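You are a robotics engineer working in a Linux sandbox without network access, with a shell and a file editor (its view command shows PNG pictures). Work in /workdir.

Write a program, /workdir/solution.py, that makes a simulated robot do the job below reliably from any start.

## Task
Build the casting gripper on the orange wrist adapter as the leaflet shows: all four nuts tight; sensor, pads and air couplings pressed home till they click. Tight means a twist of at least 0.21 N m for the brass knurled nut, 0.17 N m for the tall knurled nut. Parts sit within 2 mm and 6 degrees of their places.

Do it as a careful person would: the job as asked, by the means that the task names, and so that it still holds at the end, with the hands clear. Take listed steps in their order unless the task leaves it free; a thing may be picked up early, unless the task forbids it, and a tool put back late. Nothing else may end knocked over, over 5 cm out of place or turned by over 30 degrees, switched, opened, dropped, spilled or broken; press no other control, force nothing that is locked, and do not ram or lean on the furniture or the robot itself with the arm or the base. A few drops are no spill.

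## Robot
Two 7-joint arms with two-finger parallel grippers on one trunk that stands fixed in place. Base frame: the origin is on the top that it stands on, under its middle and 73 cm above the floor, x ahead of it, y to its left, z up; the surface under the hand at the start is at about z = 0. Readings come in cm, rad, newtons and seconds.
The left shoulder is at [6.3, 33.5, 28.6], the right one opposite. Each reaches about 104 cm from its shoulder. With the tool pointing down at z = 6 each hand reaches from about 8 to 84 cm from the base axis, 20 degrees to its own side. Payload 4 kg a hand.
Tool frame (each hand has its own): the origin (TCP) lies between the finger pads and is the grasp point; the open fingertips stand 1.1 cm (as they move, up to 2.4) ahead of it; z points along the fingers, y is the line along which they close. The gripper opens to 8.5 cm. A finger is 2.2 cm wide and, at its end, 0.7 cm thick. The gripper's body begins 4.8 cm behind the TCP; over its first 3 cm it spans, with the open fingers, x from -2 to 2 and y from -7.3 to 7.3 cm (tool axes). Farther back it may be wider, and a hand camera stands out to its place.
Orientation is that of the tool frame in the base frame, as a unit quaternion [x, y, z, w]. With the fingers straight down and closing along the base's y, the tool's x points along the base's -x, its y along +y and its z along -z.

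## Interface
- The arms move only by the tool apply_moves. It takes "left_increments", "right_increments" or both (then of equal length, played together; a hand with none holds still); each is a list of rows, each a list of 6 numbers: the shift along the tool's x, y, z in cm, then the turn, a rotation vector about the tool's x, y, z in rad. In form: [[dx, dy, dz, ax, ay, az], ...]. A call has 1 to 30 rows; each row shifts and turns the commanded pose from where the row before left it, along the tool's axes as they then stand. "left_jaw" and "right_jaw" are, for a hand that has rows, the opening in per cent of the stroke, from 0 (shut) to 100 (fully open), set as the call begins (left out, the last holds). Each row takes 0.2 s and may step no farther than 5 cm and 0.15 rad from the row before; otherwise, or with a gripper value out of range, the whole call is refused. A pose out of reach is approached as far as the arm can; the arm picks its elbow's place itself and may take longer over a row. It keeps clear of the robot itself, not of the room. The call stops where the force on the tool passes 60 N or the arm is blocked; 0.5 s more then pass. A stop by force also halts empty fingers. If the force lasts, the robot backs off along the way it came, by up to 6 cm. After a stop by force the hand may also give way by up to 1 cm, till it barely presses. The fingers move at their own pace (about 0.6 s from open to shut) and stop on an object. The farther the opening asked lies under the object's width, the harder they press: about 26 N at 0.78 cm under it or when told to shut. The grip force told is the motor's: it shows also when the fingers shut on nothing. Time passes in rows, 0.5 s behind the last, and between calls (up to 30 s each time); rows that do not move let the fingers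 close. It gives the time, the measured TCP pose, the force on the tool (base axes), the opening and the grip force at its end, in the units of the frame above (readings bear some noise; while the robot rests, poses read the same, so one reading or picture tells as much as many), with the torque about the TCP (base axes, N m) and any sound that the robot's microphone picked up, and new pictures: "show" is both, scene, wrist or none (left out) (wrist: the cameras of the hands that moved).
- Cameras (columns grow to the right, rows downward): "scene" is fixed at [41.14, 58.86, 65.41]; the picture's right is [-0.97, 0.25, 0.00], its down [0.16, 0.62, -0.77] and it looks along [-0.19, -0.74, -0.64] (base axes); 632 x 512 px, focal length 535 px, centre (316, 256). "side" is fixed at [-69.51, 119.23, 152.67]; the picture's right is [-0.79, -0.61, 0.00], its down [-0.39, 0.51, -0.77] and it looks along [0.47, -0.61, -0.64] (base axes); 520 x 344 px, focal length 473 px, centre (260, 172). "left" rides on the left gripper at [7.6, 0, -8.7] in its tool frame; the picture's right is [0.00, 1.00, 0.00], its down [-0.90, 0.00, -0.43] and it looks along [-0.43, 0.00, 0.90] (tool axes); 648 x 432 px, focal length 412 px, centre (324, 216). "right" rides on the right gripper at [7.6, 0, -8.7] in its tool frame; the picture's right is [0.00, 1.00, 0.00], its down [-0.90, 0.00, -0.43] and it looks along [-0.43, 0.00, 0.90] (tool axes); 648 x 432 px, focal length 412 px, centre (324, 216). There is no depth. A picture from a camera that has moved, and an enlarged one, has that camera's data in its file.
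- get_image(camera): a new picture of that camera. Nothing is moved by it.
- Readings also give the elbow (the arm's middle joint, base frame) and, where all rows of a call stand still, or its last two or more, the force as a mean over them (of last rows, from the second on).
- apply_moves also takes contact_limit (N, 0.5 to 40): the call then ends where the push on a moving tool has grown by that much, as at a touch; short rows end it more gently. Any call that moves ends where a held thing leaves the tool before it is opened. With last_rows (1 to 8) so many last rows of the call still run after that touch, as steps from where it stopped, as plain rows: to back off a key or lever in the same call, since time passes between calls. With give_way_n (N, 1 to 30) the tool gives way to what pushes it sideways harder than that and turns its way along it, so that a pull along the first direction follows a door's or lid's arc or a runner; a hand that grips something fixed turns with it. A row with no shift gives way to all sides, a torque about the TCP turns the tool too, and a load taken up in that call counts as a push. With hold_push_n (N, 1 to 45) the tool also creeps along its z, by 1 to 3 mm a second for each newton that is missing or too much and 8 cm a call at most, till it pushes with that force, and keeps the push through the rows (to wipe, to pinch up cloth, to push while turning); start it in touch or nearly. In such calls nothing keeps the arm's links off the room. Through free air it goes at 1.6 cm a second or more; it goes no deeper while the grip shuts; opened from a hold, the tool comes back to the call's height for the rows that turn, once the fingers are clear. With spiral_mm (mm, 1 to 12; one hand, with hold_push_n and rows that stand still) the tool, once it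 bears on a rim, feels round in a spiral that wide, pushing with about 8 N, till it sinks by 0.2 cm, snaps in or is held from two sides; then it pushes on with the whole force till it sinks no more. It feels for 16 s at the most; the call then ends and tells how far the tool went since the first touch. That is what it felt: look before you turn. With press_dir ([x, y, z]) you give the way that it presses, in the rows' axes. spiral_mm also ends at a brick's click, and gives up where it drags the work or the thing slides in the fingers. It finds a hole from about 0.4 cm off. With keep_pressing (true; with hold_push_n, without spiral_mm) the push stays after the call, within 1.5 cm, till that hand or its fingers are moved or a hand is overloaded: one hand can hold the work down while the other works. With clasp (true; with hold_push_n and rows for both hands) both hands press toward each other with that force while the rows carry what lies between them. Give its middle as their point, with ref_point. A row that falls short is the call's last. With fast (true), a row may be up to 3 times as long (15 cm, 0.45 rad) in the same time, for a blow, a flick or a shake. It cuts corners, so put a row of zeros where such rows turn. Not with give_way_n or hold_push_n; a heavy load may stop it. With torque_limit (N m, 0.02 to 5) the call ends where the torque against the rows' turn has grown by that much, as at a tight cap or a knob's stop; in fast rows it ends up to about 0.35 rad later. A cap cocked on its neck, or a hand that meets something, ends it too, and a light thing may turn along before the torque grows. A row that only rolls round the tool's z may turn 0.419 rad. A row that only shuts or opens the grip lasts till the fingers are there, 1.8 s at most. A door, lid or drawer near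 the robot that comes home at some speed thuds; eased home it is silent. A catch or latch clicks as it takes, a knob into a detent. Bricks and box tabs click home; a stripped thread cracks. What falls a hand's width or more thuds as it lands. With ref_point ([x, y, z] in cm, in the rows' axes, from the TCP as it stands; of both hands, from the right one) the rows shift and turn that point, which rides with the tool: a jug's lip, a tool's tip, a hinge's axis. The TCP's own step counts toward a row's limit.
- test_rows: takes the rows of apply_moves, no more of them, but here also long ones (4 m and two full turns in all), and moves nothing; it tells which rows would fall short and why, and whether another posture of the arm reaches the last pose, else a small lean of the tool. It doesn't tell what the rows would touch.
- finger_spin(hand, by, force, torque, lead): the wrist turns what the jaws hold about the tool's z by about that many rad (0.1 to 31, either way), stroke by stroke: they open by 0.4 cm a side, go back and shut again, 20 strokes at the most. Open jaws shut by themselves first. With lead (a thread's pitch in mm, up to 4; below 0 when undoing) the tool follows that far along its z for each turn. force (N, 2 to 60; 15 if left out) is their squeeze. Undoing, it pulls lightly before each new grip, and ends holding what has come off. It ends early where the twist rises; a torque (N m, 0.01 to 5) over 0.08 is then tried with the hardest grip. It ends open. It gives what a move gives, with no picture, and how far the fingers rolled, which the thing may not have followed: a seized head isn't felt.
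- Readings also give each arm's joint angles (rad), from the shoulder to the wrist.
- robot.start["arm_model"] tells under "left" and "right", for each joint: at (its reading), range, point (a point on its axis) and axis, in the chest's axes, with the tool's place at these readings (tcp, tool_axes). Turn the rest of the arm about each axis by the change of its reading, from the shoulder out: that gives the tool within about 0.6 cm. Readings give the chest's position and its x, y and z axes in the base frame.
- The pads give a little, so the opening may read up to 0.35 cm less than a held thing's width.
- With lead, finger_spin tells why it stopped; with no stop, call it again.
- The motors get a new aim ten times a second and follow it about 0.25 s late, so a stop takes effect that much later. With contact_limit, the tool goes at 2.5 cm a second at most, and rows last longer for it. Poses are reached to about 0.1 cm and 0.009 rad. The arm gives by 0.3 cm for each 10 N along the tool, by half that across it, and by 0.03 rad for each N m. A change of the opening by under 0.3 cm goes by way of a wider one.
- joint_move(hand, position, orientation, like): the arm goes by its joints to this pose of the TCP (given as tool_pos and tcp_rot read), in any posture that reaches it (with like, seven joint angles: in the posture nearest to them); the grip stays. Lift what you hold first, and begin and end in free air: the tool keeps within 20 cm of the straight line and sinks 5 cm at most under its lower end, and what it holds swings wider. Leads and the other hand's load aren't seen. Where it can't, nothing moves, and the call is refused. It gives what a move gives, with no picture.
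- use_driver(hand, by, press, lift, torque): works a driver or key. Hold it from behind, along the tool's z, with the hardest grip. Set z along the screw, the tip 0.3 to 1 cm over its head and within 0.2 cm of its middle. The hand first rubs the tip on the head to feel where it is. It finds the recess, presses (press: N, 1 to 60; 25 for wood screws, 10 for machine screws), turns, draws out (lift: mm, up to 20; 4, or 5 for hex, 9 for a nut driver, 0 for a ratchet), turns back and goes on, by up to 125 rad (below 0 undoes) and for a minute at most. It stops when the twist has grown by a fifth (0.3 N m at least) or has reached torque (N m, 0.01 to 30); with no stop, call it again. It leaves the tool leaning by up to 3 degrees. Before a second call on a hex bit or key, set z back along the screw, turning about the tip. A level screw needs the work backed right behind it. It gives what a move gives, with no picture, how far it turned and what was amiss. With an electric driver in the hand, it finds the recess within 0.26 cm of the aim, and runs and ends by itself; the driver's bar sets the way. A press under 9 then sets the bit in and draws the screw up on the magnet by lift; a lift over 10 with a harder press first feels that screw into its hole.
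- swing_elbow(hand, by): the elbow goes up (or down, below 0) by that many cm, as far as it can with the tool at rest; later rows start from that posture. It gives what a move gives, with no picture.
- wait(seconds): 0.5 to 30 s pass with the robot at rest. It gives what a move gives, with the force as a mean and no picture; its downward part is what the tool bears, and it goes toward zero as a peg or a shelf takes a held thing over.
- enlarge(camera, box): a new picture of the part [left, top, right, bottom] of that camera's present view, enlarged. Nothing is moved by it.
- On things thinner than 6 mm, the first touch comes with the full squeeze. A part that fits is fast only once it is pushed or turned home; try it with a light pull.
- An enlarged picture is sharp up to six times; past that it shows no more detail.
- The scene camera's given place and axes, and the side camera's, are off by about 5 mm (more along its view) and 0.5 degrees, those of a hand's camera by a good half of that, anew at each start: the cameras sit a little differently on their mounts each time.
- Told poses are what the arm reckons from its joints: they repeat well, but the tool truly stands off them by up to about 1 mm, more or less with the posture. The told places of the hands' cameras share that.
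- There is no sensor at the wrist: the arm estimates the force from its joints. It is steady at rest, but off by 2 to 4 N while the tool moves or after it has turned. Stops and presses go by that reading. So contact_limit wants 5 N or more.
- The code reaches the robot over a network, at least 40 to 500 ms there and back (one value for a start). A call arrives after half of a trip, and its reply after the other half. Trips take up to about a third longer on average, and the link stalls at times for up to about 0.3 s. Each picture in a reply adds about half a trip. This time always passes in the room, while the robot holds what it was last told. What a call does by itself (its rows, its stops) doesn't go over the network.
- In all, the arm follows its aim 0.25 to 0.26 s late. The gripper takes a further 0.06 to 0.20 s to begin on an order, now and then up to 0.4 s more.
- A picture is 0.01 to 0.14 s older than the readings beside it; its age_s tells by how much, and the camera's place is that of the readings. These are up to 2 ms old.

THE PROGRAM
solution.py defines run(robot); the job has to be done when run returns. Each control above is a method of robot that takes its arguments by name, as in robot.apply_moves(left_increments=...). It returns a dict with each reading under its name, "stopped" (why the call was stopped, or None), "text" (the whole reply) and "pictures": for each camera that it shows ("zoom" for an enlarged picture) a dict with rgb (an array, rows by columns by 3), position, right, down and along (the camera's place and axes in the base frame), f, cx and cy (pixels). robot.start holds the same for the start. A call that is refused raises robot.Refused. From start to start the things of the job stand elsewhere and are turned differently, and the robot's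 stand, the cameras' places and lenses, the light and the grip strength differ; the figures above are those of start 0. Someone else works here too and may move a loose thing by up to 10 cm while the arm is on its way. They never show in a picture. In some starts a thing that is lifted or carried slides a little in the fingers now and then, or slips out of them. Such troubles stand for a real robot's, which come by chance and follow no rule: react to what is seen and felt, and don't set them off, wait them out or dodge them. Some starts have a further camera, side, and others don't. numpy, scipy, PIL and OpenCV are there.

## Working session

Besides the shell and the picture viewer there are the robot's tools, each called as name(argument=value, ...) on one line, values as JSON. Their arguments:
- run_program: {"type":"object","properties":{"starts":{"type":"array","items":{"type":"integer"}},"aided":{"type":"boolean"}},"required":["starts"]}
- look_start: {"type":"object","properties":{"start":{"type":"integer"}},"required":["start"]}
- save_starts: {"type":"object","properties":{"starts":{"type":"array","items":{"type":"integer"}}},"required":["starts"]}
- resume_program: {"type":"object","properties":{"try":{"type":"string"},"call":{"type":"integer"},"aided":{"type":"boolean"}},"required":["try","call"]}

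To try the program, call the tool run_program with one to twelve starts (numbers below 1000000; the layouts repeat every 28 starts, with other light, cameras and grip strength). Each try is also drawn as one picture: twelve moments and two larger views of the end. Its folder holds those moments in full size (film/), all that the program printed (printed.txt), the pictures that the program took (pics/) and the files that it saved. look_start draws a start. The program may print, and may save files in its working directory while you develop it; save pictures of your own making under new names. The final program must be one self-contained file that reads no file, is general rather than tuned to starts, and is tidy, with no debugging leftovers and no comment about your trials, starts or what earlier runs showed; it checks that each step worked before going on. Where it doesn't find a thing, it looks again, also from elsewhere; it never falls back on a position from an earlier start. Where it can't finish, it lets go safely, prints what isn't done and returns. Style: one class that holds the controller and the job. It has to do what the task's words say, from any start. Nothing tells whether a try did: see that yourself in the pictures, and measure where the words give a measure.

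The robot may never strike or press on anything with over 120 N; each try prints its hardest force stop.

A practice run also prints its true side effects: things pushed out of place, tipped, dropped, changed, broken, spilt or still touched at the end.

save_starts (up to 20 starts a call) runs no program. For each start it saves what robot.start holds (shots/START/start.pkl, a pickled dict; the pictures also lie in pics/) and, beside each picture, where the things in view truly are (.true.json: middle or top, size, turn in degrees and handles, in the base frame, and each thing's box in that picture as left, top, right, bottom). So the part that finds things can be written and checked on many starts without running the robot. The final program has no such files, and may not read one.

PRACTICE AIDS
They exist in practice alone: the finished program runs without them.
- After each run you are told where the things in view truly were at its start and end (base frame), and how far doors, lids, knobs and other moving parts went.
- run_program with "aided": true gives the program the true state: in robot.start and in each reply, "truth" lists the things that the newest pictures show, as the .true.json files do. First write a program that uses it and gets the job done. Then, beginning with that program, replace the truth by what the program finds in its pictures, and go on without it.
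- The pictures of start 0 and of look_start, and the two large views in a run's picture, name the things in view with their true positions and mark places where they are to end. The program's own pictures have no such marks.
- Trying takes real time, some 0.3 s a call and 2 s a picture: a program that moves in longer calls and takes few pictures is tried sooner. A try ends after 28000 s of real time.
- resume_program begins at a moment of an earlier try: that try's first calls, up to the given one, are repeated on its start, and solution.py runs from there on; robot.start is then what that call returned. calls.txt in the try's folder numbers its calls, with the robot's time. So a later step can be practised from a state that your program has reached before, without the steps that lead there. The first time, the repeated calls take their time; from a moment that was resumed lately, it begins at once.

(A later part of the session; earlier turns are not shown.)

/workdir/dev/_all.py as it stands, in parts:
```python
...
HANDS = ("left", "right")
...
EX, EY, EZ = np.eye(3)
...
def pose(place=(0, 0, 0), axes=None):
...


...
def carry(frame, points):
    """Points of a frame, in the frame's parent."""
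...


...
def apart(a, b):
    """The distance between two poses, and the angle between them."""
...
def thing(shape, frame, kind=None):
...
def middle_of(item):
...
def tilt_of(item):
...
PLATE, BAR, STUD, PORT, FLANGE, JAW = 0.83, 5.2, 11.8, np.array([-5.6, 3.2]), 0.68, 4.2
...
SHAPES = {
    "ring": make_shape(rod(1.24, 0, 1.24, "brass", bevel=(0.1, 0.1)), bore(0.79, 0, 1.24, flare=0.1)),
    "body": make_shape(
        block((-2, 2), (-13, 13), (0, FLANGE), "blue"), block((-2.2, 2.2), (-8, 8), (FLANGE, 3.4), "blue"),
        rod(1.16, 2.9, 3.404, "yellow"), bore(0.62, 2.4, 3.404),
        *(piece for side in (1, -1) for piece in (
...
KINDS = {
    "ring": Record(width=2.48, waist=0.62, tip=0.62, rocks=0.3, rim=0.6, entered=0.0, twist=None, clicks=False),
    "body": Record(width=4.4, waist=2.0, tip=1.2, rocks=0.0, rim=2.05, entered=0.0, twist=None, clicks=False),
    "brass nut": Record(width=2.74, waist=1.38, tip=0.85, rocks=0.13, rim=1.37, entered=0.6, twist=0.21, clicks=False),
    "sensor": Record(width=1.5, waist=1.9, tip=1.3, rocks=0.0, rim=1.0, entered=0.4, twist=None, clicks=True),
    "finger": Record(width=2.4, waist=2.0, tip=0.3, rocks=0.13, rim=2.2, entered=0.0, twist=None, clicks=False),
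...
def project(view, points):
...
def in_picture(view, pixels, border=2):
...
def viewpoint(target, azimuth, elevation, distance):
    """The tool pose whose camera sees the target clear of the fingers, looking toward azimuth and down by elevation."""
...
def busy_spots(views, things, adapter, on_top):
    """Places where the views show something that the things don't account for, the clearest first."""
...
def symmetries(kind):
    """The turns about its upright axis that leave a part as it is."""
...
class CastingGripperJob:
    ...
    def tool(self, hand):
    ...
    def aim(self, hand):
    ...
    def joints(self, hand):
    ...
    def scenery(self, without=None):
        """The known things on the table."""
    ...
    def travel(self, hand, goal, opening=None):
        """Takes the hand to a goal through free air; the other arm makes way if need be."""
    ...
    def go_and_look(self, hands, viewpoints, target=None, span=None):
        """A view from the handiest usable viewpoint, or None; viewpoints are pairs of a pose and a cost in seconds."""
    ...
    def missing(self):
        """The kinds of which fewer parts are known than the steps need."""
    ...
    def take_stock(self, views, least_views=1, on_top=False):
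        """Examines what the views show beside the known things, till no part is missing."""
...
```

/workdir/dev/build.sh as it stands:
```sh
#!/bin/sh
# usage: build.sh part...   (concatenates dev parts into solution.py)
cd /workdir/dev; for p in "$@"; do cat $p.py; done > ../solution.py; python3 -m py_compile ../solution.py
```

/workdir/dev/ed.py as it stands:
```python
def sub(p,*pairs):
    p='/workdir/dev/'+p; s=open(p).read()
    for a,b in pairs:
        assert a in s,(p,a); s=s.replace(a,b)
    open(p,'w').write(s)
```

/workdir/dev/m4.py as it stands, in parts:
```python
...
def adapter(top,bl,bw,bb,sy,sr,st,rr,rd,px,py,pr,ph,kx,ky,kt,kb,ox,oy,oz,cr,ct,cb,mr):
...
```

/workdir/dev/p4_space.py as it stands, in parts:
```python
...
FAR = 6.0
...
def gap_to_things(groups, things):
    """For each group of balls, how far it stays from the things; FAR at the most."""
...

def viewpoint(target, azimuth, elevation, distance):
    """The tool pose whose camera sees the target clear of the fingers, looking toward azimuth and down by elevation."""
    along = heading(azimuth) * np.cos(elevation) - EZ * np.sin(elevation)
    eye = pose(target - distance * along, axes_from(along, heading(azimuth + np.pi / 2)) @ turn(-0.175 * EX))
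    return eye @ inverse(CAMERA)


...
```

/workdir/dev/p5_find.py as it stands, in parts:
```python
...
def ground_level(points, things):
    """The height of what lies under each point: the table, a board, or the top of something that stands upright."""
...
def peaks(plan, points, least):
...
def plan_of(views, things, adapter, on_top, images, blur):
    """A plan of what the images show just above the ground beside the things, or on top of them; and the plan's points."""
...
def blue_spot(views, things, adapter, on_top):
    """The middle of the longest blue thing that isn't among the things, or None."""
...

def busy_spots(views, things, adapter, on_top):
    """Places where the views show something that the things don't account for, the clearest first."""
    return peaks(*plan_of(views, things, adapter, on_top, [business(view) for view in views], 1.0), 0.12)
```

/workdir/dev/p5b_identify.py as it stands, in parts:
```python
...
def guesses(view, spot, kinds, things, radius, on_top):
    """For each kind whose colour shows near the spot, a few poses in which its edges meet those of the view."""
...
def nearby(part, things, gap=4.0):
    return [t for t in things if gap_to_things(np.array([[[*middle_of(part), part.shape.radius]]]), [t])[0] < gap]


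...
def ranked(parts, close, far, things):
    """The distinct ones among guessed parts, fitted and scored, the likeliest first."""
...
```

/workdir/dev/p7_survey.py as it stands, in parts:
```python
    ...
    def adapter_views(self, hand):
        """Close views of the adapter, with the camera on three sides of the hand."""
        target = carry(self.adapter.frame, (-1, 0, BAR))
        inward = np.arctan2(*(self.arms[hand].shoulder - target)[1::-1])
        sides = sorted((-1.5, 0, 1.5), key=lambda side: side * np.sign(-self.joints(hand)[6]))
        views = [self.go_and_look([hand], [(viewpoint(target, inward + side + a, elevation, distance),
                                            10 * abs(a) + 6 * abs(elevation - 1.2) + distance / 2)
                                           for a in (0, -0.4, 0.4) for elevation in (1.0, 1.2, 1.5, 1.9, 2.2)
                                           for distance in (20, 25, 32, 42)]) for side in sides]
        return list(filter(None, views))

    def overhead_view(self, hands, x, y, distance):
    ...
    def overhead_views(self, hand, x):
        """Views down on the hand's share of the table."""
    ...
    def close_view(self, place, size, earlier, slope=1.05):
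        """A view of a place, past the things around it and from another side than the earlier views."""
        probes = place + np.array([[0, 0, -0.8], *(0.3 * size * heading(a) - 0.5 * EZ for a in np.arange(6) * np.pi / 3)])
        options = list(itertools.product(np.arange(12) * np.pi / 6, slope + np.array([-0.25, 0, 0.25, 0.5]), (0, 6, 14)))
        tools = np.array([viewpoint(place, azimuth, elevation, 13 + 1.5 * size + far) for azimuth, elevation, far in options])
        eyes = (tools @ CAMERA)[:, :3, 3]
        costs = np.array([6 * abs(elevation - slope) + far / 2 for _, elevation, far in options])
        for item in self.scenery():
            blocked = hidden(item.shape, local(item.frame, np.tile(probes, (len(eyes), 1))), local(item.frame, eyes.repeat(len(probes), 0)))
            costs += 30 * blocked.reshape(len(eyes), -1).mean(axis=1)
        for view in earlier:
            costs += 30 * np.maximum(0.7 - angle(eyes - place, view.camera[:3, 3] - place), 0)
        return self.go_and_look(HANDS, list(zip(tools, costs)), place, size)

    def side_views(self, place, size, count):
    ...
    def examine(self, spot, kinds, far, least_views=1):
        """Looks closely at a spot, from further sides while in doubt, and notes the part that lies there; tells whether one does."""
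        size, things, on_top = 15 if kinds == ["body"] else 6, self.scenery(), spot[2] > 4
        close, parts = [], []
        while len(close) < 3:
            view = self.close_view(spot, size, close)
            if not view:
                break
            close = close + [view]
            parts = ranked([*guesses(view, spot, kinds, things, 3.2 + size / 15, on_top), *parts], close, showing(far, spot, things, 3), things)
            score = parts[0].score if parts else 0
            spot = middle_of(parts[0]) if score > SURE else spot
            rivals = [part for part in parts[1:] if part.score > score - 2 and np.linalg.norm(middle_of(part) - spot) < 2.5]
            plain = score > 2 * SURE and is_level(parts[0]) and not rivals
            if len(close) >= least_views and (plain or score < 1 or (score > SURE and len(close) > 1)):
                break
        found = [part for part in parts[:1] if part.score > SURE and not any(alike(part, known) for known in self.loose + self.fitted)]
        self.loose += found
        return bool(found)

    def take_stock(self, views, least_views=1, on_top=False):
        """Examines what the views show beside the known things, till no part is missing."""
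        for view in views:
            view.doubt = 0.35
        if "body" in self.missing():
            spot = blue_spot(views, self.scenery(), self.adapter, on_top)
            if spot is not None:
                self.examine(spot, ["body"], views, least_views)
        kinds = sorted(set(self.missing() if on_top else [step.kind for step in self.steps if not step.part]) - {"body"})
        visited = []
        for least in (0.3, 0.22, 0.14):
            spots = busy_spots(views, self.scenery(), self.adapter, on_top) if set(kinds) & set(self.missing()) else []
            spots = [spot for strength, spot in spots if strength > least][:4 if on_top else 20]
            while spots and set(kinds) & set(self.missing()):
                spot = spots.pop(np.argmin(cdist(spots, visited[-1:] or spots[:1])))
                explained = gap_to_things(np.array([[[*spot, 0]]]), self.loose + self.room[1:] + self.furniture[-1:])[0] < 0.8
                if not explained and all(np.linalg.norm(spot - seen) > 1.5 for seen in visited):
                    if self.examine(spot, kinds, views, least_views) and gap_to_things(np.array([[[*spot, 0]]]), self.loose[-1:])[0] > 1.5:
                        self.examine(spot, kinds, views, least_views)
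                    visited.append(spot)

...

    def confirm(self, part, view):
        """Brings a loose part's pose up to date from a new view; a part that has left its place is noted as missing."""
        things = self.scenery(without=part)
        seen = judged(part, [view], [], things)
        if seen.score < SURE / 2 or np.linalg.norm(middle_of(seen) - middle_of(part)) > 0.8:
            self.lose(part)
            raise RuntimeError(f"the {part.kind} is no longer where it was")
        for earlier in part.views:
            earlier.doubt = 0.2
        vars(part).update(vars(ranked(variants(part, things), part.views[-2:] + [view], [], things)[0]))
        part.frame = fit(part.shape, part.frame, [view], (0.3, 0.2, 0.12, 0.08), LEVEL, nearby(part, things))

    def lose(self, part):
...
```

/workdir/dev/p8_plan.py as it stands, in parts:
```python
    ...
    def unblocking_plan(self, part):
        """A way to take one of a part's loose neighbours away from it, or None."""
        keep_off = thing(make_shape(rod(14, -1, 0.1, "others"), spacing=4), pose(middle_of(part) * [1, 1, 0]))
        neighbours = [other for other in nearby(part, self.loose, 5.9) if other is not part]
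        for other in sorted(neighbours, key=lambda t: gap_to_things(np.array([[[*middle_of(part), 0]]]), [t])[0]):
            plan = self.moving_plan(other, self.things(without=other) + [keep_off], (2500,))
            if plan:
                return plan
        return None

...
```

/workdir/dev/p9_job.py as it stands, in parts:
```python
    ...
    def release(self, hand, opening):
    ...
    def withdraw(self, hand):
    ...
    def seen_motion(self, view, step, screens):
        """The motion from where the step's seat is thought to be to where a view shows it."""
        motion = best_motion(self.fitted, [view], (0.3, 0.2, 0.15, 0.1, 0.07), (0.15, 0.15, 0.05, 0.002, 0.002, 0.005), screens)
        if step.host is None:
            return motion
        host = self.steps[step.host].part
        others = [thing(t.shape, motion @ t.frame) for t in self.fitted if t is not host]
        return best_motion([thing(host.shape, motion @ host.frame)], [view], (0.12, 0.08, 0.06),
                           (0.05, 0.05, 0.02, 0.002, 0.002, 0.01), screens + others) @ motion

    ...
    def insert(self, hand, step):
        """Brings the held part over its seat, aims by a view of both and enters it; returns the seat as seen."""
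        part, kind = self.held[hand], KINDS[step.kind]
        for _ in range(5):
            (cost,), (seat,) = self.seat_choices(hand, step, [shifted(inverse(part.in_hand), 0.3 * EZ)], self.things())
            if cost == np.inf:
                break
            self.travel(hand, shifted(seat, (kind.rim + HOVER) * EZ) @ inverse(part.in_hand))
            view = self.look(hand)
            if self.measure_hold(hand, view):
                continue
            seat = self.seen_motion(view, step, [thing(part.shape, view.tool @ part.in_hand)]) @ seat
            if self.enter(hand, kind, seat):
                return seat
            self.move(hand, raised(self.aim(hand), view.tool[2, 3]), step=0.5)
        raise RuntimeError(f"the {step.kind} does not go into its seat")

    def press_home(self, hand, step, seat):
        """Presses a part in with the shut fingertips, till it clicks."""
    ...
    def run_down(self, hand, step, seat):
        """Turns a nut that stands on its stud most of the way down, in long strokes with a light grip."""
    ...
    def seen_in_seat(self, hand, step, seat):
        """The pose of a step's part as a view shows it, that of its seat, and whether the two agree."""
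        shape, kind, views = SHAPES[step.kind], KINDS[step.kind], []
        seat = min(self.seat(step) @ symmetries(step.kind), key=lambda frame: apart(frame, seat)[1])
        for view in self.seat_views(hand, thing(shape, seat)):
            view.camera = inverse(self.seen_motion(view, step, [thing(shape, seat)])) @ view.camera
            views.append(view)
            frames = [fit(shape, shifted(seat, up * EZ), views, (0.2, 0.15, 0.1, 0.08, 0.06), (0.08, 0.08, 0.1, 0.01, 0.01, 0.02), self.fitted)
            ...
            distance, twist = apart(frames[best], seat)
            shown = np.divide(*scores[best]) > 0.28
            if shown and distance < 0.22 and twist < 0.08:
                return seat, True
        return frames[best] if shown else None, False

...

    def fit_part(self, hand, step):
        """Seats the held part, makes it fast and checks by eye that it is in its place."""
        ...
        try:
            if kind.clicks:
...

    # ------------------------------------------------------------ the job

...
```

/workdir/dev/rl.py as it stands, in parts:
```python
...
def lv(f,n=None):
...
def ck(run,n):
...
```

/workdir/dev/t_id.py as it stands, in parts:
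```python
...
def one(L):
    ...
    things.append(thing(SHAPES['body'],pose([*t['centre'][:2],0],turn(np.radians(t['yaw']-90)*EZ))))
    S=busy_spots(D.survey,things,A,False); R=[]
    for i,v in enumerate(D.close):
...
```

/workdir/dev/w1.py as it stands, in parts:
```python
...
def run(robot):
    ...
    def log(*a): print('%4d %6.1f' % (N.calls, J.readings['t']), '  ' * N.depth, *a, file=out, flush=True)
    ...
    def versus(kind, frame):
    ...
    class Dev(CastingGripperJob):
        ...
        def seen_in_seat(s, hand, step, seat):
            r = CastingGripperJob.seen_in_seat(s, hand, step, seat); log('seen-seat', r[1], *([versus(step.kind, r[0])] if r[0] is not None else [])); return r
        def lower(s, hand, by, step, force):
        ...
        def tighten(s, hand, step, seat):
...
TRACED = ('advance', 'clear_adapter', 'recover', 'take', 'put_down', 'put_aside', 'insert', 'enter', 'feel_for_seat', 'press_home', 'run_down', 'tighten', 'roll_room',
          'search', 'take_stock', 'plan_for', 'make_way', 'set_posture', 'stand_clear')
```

View /workdir/pics/x.png

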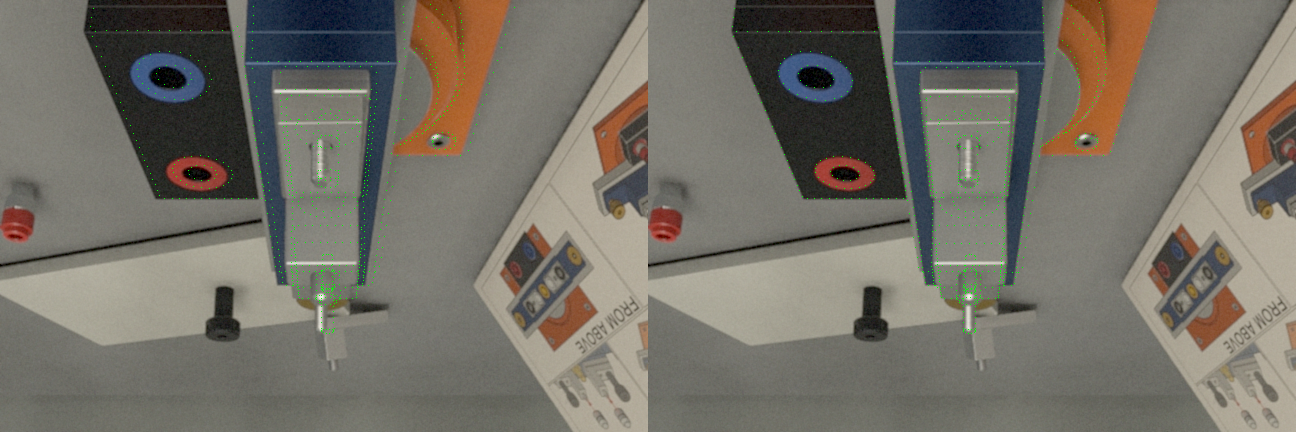

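```bash
cd /workdir/dev; python3 - <<'E'
from ed import sub
sub('p7_survey.py',('''        """Close views of the adapter, with the camera on three sides of the hand."""
        target = carry(self.adapter.frame, (-1, 0, BAR))
        inward = np.arctan2(*(self.arms[hand].shoulder - target)[1::-1])
        sides = sorted((-1.5, 0, 1.5), key=lambda side: side * np.sign(-self.joints(hand)[6]))
        views = [self.go_and_look([hand], [(viewpoint(target, inward + side + a, elevation, distance),
                                            10 * abs(a) + 6 * abs(elevation - 1.2) + distance / 2)
                                           for a in (0, -0.4, 0.4) for elevation in (1.0, 1.2, 1.5, 1.9, 2.2)
                                           for distance in (20, 25, 32, 42)]) for side in sides]
        return list(filter(None, views))
''','''        """Three close views of the adapter, with the camera on as different sides of the hand as the arm allows."""
        target, views = carry(self.adapter.frame, (-1, 0, BAR)), []
        inward = np.arctan2(*(self.arms[hand].shoulder - target)[1::-1])
        options = np.array(list(itertools.product(np.arange(-8, 8) * np.pi / 8, (0.8, 1.0, 1.2, 1.5, 1.9, 2.2), (20, 25, 32, 42))))
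        tools = np.array([viewpoint(target, inward + azimuth, elevation, distance) for azimuth, elevation, distance in options])
        for side in np.array([-1.5, 0, 1.5]) * (-1 if self.joints(hand)[6] > 0 else 1):
            costs = np.abs(options - (side, 1.2, 0)) @ (10, 6, 0.5)
            for view in views:
                costs += [40 * max(0.8 - apart(tool, view.tool)[1], 0) for tool in tools]
            views += filter(None, [self.go_and_look([hand], list(zip(tools, costs)))])
        return views
'''))
sub('p9_job.py',('''[view], (0.3, 0.2, 0.15, 0.1, 0.07), (0.15, 0.15, 0.05,''','''[view], (0.5, 0.4, 0.3, 0.2, 0.15, 0.1, 0.07), (0.15, 0.15, 0.05,'''),
('''            shown = np.divide(*scores[best]) > 0.28
''','''            shown = np.divide(*scores[best]) > 0.33 - 0.05 * len(views)
'''))
E
cat t_dry.py | head -30; cat fake.py | head -50
```

```text
from t_plan import *
def dry(L):
    J=job(L); R=J.robot; T=time.time(); out=[]
    J.confirm=lambda part,view:None
    J.seen_in_seat=lambda h,s,seat:(seat,True)
    J.measure_hold=lambda h,v:False
    J.survey=lambda:None
    take=J.take; am=R.apply_moves; cur=[0]
    def tk(plan): cur[0]=plan.grip.width; take(plan)
    J.take=tk
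    def moves(**k):
        r=am(**k)
        for h in HANDS:
            if k.get(h+'_jaw')==0: R.w[h]=cur[0]
        r=R.reply(); r['heard']='snap'; return r
    R.apply_moves=moves
    def spin(hand,**k): r=R.reply(); r['stopped']='twist'; return r
    R.finger_spin=spin
    J.lower=lambda h,by,step,force:J.move(h,shifted(J.aim(h),-min(by-.35,2.5 if force<10 else .3)*EZ),step=step)
    rr=J.roll_room
    def roll(*a): r=rr(*a); out.append(r); return r
    J.roll_room=roll
    J.build()
    return L,round(R.t),len(R.log),round(time.time()-T),out,sum(l[1]=='J' for l in R.log)
if __name__=='__main__':
    for r in Pool(2).imap(dry,[int(a) for a in sys.argv[1:]] or range(28)): print(r,flush=True)
# kinematic stand-in for the robot, for dry runs of the motion code
import pickle,numpy as np
from scipy.spatial.transform import Rotation
class Fake:
    class Refused(Exception): pass
    def __init__(s,g,start):
        s.g=g; s.start=pickle.load(open(f'/workdir/shots/{start}/start.pkl','rb')); s.arm={h:g['read_arm'](s.start,h) for h in g['HANDS']}
        s.q={h:np.array(s.start[h+'_joint angles']) for h in s.arm}; s.cmd={h:g['pose'](s.start[h+'_tool_pos'],Rotation.from_quat(s.start[h+'_tcp_rot']).as_matrix()) for h in s.arm}
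        s.w={h:8.5 for h in s.arm}; s.t=0; s.log=[]; s.trace=[]
    def reply(s):
        r={'stopped':None,'text':'','t':s.t}
        for h in s.arm:
            T=s.g['forward'](s.arm[h],s.q[h][None])[0][0]
            r.update({h+'_tool_pos':T[:3,3].tolist(),h+'_tcp_rot':Rotation.from_matrix(T[:3,:3]).as_quat().tolist(),h+'_joint angles':s.q[h].tolist(),h+'_grip_width':s.w[h],h+'_ft_force':[0,0,0],h+'_torque':[0,0,0]})
        return r
    def apply_moves(s,**k):
        g=s.g
        for h in s.arm:
            rows=k.get(h+'_increments')
            if not rows: continue
            assert len(rows)<=30
            if h+'_jaw' in k: s.w[h]=k[h+'_jaw']*.085
            for r in rows:
                assert np.linalg.norm(r[:3])<=5 and (np.linalg.norm(r[3:])<=.15 or np.linalg.norm(r[3:5])<1e-6),r
                s.cmd[h]=s.cmd[h]@g['pose'](r[:3],g['turn'](r[3:])); s.q[h]=np.clip(g['approach'](s.arm[h],s.q[h][None],s.cmd[h][None],3)[0][0],*s.arm[h].limit.T); s.trace.append((h,s.q[h]))
            s.t+=.2*len(rows)+.9; s.log.append((h,len(rows)))
        return s.reply()
    def joint_move(s,hand,position,orientation,like):
        s.t+=np.abs(s.q[hand]-like).max()/.35+1; s.q[hand]=np.array(like); s.cmd[hand]=s.g['pose'](position,Rotation.from_quat(orientation).as_matrix()); s.log.append((hand,'J')); return s.reply()
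    def get_image(s,camera,box=None):
        C=s.g['forward'](s.arm[camera],s.q[camera][None])[0][0]@s.g['CAMERA']; r=s.reply()
        p=dict(rgb=np.zeros((43,64,3),np.uint8),position=C[:3,3],right=C[:3,0],down=C[:3,1],along=C[:3,2],f=412,cx=324,cy=216); r['pictures']={camera:p,'zoom':p}; s.log.append((camera,'P')); return r
    enlarge=get_image
```

```bash
cd /workdir/dev; cat > t_top.py <<'E'
# the search on top of the assembly, on saved views in which a seated part counts as unknown
from t_hold import *
def trial(run,n,kind,ns):
    J=ck(run,n); V=[lv(run,k) for k in ns]
    for t in J.fitted+J.loose: t.shape=SHAPES.get(t.kind,t.shape)
    J.loose.remove(min([t for t in J.loose if t.kind==kind],key=lambda t:0)); print(run,kind,'missing',J.missing())
    print([(round(float(a),2),b.round(1).tolist()) for a,b in busy_spots(V,J.scenery(),J.adapter,True)[:5]])
    def cv(place,size,earlier,slope=1): 
        r=[v for v in V if not any(v is e for e in earlier) and in_picture(v,project(v,place)[0],60)]; return r[0] if r else None
    J.close_view=cv; n0=len(J.loose); t0=time.time()
    J.take_stock(V,2,True); print([(t.kind,middle_of(t),np.degrees(tilt_of(t)),t.score) for t in J.loose[n0:]],time.time()-t0)
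trial('015_start30',194,'finger',(51,53,54,55))
trial('015_start30',int(sorted(glob.glob('/workdir/runs/015_start30/ck*'))[-4][-8:-4]),'sensor',(47,48))
E
python3 t_top.py; ls ../runs/015_start30/ck*
```

```text
015_start30 finger missing ['finger']
[(0.12, [37.2, -46.9, 9.9])]
[] 0.7100954055786133
../runs/015_start30/ck0060.pkl
../runs/015_start30/ck0076.pkl
../runs/015_start30/ck0095.pkl
../runs/015_start30/ck0126.pkl
../runs/015_start30/ck0161.pkl
../runs/015_start30/ck0175.pkl
../runs/015_start30/ck0194.pkl
../runs/015_start30/ck0215.pklTraceback (most recent call last):
  File "/workdir/dev/t_top.py", line 13, in <module>
    trial('015_start30',int(sorted(glob.glob('/workdir/runs/015_start30/ck*'))[-4][-8:-4]),'sensor',(47,48))
    ~~~~~^^^^^^^^^^^^^^^^^^^^^^^^^^^^^^^^^^^^^^^^^^^^^^^^^^^^^^^^^^^^^^^^^^^^^^^^^^^^^^^^^^^^^^^^^^^^^^^^^^^
  File "/workdir/dev/t_top.py", line 6, in trial
    J.loose.remove(min([t for t in J.loose if t.kind==kind],key=lambda t:0)); print(run,kind,'missing',J.missing())
    ~~~~~~~~~~~~~~^^^^^^^^^^^^^^^^^^^^^^^^^^^^^^^^^^^^^^^^^^^^^^^^^^^^^^^^^^
ValueError: The truth value of an array with more than one element is ambiguous. Use a.any() or a.all()
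```

```bash
cd /workdir/dev; python3 - <<'E'
from ed import sub
s=open('p7_survey.py').read(); a=s.index('    def take_stock'); b=s.index('    def confirm')
s=s[:a]+'''    def take_stock(self, views, least_views=1):
        """Examines what the views show on the table beside the known things, till no part is missing."""
        for view in views:
            view.doubt = 0.35
        if "body" in self.missing():
            self.examine(blue_spot(views, self.scenery(), self.adapter, False), ["body"], views, least_views)
        kinds, visited = sorted({step.kind for step in self.steps if not step.part} - {"body"}), []
        for least in (0.3, 0.22, 0.14):
            spots = busy_spots(views, self.scenery(), self.adapter) if set(kinds) & set(self.missing()) else []
            spots = [spot for strength, spot in spots if strength > least][:20]
            while spots and set(kinds) & set(self.missing()):
                spot = spots.pop(np.argmin(cdist(spots, visited[-1:] or spots[:1])))
                explained = gap_to_place(spot, self.loose + self.room[1:] + self.furniture[-1:]) < 0.8
                if not explained and all(np.linalg.norm(spot - seen) > 1.5 for seen in visited):
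                    if self.examine(spot, kinds, views, least_views) and gap_to_place(spot, self.loose[-1:]) > 1.5:
                        self.examine(spot, kinds, views, least_views)
                    visited.append(spot)

    def search_gripper(self, kind, near):
        """Looks for a part on the gripper and under it, beginning near a place."""
        if kind == "body":
            views = self.side_views(carry(self.adapter.frame, BAR * EZ), 14, 3)
            self.examine(blue_spot(views, self.scenery(), self.adapter, True), [kind], views, 2)
            return
        places = carry(self.adapter.frame, [(-6, 0, 0), *((0, y, 0) for y in (-10.5, -3.5, 3.5, 10.5))])
        places = np.array(sorted(places, key=lambda place: np.linalg.norm(place - near)))
        tops = places + np.outer(ground_level(places + 20 * EZ, self.fitted), EZ)
        for spot in [*tops, *(place for place in places if gap_to_place(place + 2 * EZ, self.fitted) > 0)]:
            if kind in self.missing():
                self.examine(spot + 1.3 * EZ, [kind], [], 1)

    def search(self, kind):
        """Looks for a missing part where it was last seen, about the gripper, and all over the table."""
        place = self.last_seen.get(kind)
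        ways = [lambda x=x: self.take_stock([view for hand in HANDS for view in self.overhead_views(hand, x)], 2) for x in (-14, 2)]
        near = place is not None and gap_to_place([*place[:2], BAR], [self.adapter]) < FAR
        ways.insert(0 if near else 1, lambda: self.search_gripper(kind, place if near else middle_of(self.adapter)))
        if place is not None:
            ways.insert(0, lambda: self.take_stock(self.side_views(place * [1, 1, 0], 18, 2)))
        for way in ways:
            if kind in self.missing():
                way()
        if kind not in self.missing():
            self.last_seen.pop(kind, None)

'''+s[b:]
open('p7_survey.py','w').write(s)
sub('p7_survey.py',('''        size, things, on_top = 15 if kinds == ["body"] else 6, self.scenery(), spot[2] > 4
        close, parts = [], []
        while len(close) < 3:
''','''        size, things, close, parts = 15 if kinds == ["body"] else 6, self.scenery(), [], []
        on_top = spot is not None and spot[2] > 4
        while spot is not None and len(close) < 3:
'''),('slope + np.array([-0.25, 0, 0.25, 0.5])','(0.5, 0.8, 1.05, 1.3, 1.55)'))
sub('p4_space.py',('''def viewpoint(''','''def gap_to_place(place, things, radius=0.0):
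    return gap_to_things(np.array([[[*place, radius]]]), things)[0]


def viewpoint('''))
sub('p5b_identify.py',('gap_to_things(np.array([[[*middle_of(part), part.shape.radius]]]), [t])[0] < gap','gap_to_place(middle_of(part), [t], part.shape.radius) < gap'))
sub('p8_plan.py',('gap_to_things(np.array([[[*middle_of(part), 0]]]), [t])[0]','gap_to_place(middle_of(part), [t])'))
sub('p5_find.py',('def busy_spots(views, things, adapter, on_top):','def busy_spots(views, things, adapter):'),('peaks(*plan_of(views, things, adapter, on_top,','peaks(*plan_of(views, things, adapter, False,'))
s=open('p9_job.py').read(); a=s.index('    def fit_part'); b=s.index('    # ------------------------------------------------------------ the job')
s=s[:a]+'''    def make_fast(self, hand, step, seat):
        """Tightens a part or presses it home, if it needs that, and backs off; tells whether the twist rose or it clicked."""
        kind = KINDS[step.kind]
        fast = self.tighten(hand, step, seat) if kind.twist else kind.clicks and self.press_home(hand, step, seat)
        self.withdraw(hand)
        return fast

    def fit_part(self, hand, step):
        """Seats the held part, makes it fast and checks by eye that it is in its place."""
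        part, kind, self.sounds = self.held[hand], KINDS[step.kind], ""
        seat = part.frame = self.insert(hand, step)
        try:
            if kind.clicks:
                self.lower(hand, 1.6, 0.2, 22)
            seat = pose([*(self.tool(hand) @ part.in_hand)[:2, 3], seat[2, 3]], seat[:3, :3])
            true_seat = min(self.seat(step) @ symmetries(step.kind), key=lambda frame: apart(frame, seat)[1])
            self.release(hand, kind.width + 0.8)
            if kind.twist:
                self.run_down(hand, step, seat)
            fast, over = self.make_fast(hand, step, seat), self.aim(hand)
            self.loose.append(part)
            seen = self.seen_in_seat(hand, step, true_seat)
            if (kind.twist or kind.clicks) and seen is not None and seen is not true_seat:
                self.travel(hand, over, kind.width + 0.8)
                fast = self.make_fast(hand, step, seat)
                seen = self.seen_in_seat(hand, step, true_seat)
        except RuntimeError:
            self.lose(part)
            raise
        if fast or (seen is true_seat and not kind.twist):
            self.loose = [t for t in self.loose if t is not part]
            step.part, part.frame = part, true_seat
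            self.fitted.append(part)
            return
        if seen is None:
            self.lose(part)
        else:
            part.frame, part.views = seen, []
        raise RuntimeError(f"the {step.kind} is not fast in its place")

'''+s[b:]
open('p9_job.py','w').write(s)
sub('p9_job.py',('''        """The pose of a step's part as a view shows it, that of its seat, and whether the two agree."""''','''        """The seat itself if views show a step's part in it; else the pose near it in which they show the part, or None."""'''),
('''        seat = min(self.seat(step) @ symmetries(step.kind), key=lambda frame: apart(frame, seat)[1])
        for view in''','''        for view in'''),
('return seat, True','return seat'),('return frames[best] if shown else None, False','return frames[best] if shown else None'))
sub('w1.py',("log('seen-seat', r[1], *([versus(step.kind, r[0])] if r[0] is not None else []))","log('seen-seat', r is seat, *([versus(step.kind, r), (r - seat)[:3, 3]] if r is not None else []))"),("'search', ","'search', 'search_gripper', "))
sub('t_dry.py',('lambda h,s,seat:(seat,True)','lambda h,s,seat:seat'))
E
sed -i 's/busy_spots(D.survey,things,A,False)/busy_spots(D.survey,things,A)/' t_id.py
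cat > t_top.py <<'E'
# the search on top of the assembly, on saved views: a seated part that counts as unknown (+), and all kinds where none is (-)
from t_hold import *
from multiprocessing import Pool
cv2.setNumThreads(1)
def one(run):
    L=open('/workdir/runs/%s/log.txt'%run).read().split('\n'); R=[]
    for l in L:
        w=l.split()
        if '> advance step' in l: step=int(re.search(r'step(\d+)',l)[1]); n=int(w[0]); pos=[]
        if '< insert' in l: pos=[]
        if ' look ' in l and 'pos' in dir(): pos.append(int(re.search(r' v(\d+)',l)[1]))
        if 'seen-seat' in l and step!=1:
            J=ck(run,n); st=J.steps[step]
            for t in J.fitted+J.loose: t.shape=SHAPES.get(t.kind,t.shape)
            seat=J.seat(st); V=[lv(run,k) for k in pos[:2]]; me=thing(SHAPES[st.kind],seat,st.kind)
            places=carry(J.adapter.frame,[(-6,0,0),*((0,y,0) for y in (-10.5,-3.5,3.5,10.5))]); tops=places+np.outer(ground_level(places+20*EZ,J.fitted)+1.3,EZ)
            spot=min(tops,key=lambda p:np.linalg.norm(p-middle_of(me))); things=J.furniture+J.fitted
            P=ranked(guesses(V[0],spot,[st.kind],things,3.6,True),V,[],things)
            N=ranked(guesses(V[0],spot,[k for k in SHAPES if k!='body'],things+[me],3.6,True),V,[],things+[me])
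            R.append('%s %s %d + %s - %s'%(st.kind,run[4:],len(V),[(round(float(p.score),1),round(np.degrees(tilt_of(p))),(middle_of(p)-middle_of(me)).round(1).tolist()) for p in P[:1]],[(p.kind,round(float(p.score),1)) for p in N[:2]]))
    return R
for r in sorted(sum(Pool(2).map(one,[os.path.basename(d) for p in sys.argv[1:] for d in sorted(glob.glob('/workdir/runs/'+p))]),[])): print(r)
E
python3 t_top.py '014_start[34]*'; python3 t_dry.py 0 | tail -3
```

```text
blue coupling start39 1 + [(2.1, 18, [0.5, 0.2, -0.0])] - [('blue coupling', 2.6), ('tall nut', 2.5)]
blue coupling start49 1 + [(6.0, 0, [0.0, 0.1, -0.0])] - [('finger', 5.6), ('finger', 5.5)]
brass nut start39 1 + [(5.9, 0, [0.0, 0.0, 0.0])] - [('finger', 1.4), ('blue coupling', 0.6)]
brass nut start39 2 + [(5.0, 0, [-0.0, -0.0, 0.0])] - [('pad', -2.8), ('pad', -3.6)]
brass nut start49 2 + [(5.2, 0, [0.0, 0.0, 0.0])] - [('blue coupling', 0.6), ('finger', -1.3)]
brass nut start49 2 + [(5.6, 0, [0.1, -0.0, 0.0])] - [('pad', 0.6), ('pad', -0.4)]
finger start39 1 + [(9.2, 5, [0.0, -0.3, 0.3])] - [('finger', 2.4), ('finger', 2.2)]
finger start39 2 + [(5.9, 0, [0.1, 0.0, 0.0])] - [('finger', -0.4), ('pad', -1.4)]
finger start49 1 + [(5.8, 0, [-0.1, -0.1, 0.0])] - [('blue coupling', 1.7), ('pad', 1.3)]
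finger start49 2 + [(4.3, 13, [-0.1, 0.3, 0.6])] - [('finger', -1.1), ('finger', -1.4)]
pad start39 1 + [(1.4, 30, [0.1, -2.4, -4.4])] - [('blue coupling', 1.1), ('finger', 1.1)]
pad start39 1 + [(2.5, 0, [0.1, -1.1, -2.7])] - [('finger', 2.5), ('blue coupling', 1.8)]
pad start49 1 + [(1.0, 0, [0.0, -1.5, -2.7])] - [('finger', 3.2), ('finger', 3.2)]
pad start49 1 + [(3.2, 97, [-1.4, 1.8, -3.7])] - [('tall nut', 3.7), ('pad', 3.2)]
red coupling start39 1 + [] - [('finger', 4.6), ('finger', 0.7)]
red coupling start49 1 + [] - [('tall nut', -1.1), ('finger', -1.3)]
ring start39 1 + [(4.9, 0, [-0.2, -0.1, 0.6])] - [('pad', 2.2), ('pad', 1.6)]
ring start49 1 + [(5.0, 0, [-0.2, -0.1, 0.6])] - [('finger', 0.9), ('pad', 0.7)]
sensor start39 2 + [] - [('pad', -0.4), ('finger', -0.4)]
sensor start49 2 + [] - [('finger', -1.4), ('pad', -1.4)]
tall nut start39 1 + [(5.5, 0, [0.1, -0.1, 0.0])] - [('finger', 4.7), ('finger', 4.6)]
tall nut start39 1 + [(7.0, 0, [0.1, -0.0, 0.0])] - [('tall nut', 2.9), ('tall nut', 2.2)]
tall nut start49 1 + [(6.2, 0, [0.0, -0.0, 0.0])] - [('tall nut', 2.9), ('blue coupling', 1.8)]
tall nut start49 1 + [(6.3, 0, [0.0, 0.0, 0.0])] - [('finger', 5.1), ('finger', 4.2)]
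(0, 928, 570, 37, [(np.int64(-9), np.int64(17)), (np.int64(-4), np.int64(22))], 5)
```

```bash
cd /workdir; ls; ls dev; wc -l dev/p*.py; cat dev/mk.sh
```

```text
__pycache__
dev
pics
runs
shots
solution.py
start0
tools_truth.py
_all.py
base.py
build.sh
c1.py
data.py
devlib.py
e1.py
ed.py
explore.py
fake.py
furn.pkl
id.pkl
id_old.pkl
kin.py
lg.sh
m1.pkl
m1.py
m2.pkl
m2.py
m3.py
m4.py
mk.sh
p0_head.py
p1_shapes.py
p2_parts.py
p3_vision.py
p4_space.py
p5_find.py
p5b_identify.py
p5c_grasp.py
p6_motion.py
p7_survey.py
p8_plan.py
p9_job.py
rl.py
sheet.py
t1.py
t_body.py
t_cal.py
t_dry.py
t_hold.py
t_hold2.py
t_id.py
t_plan.py
t_seat.py
t_top.py
v_id.py
w1.py
   189 dev/p0_head.py
   158 dev/p1_shapes.py
    81 dev/p2_parts.py
   173 dev/p3_vision.py
   126 dev/p4_space.py
   153 dev/p5_find.py
   197 dev/p5b_identify.py
   117 dev/p5c_grasp.py
   238 dev/p6_motion.py
   161 dev/p7_survey.py
   141 dev/p8_plan.py
   349 dev/p9_job.py
  2083 total
#!/bin/sh
# usage: mk.sh [final | dev [checkpoint [last step]]]
cd /workdir/dev; P="p0_head p1_shapes p2_parts p3_vision p4_space p5_find p5b_identify p5c_grasp p6_motion p7_survey p8_plan p9_job"
if [ "$1" = final ]; then ./build.sh $P; else ./build.sh $P w1
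[ -n "$2" ] && sed -i "s|^RESUME = None|RESUME = '/workdir/runs/$2.pkl'|" ../solution.py
[ -n "$3" ] && sed -i "s|^ONLY = None|ONLY = $3|" ../solution.py; fi; wc -l ../solution.py
```

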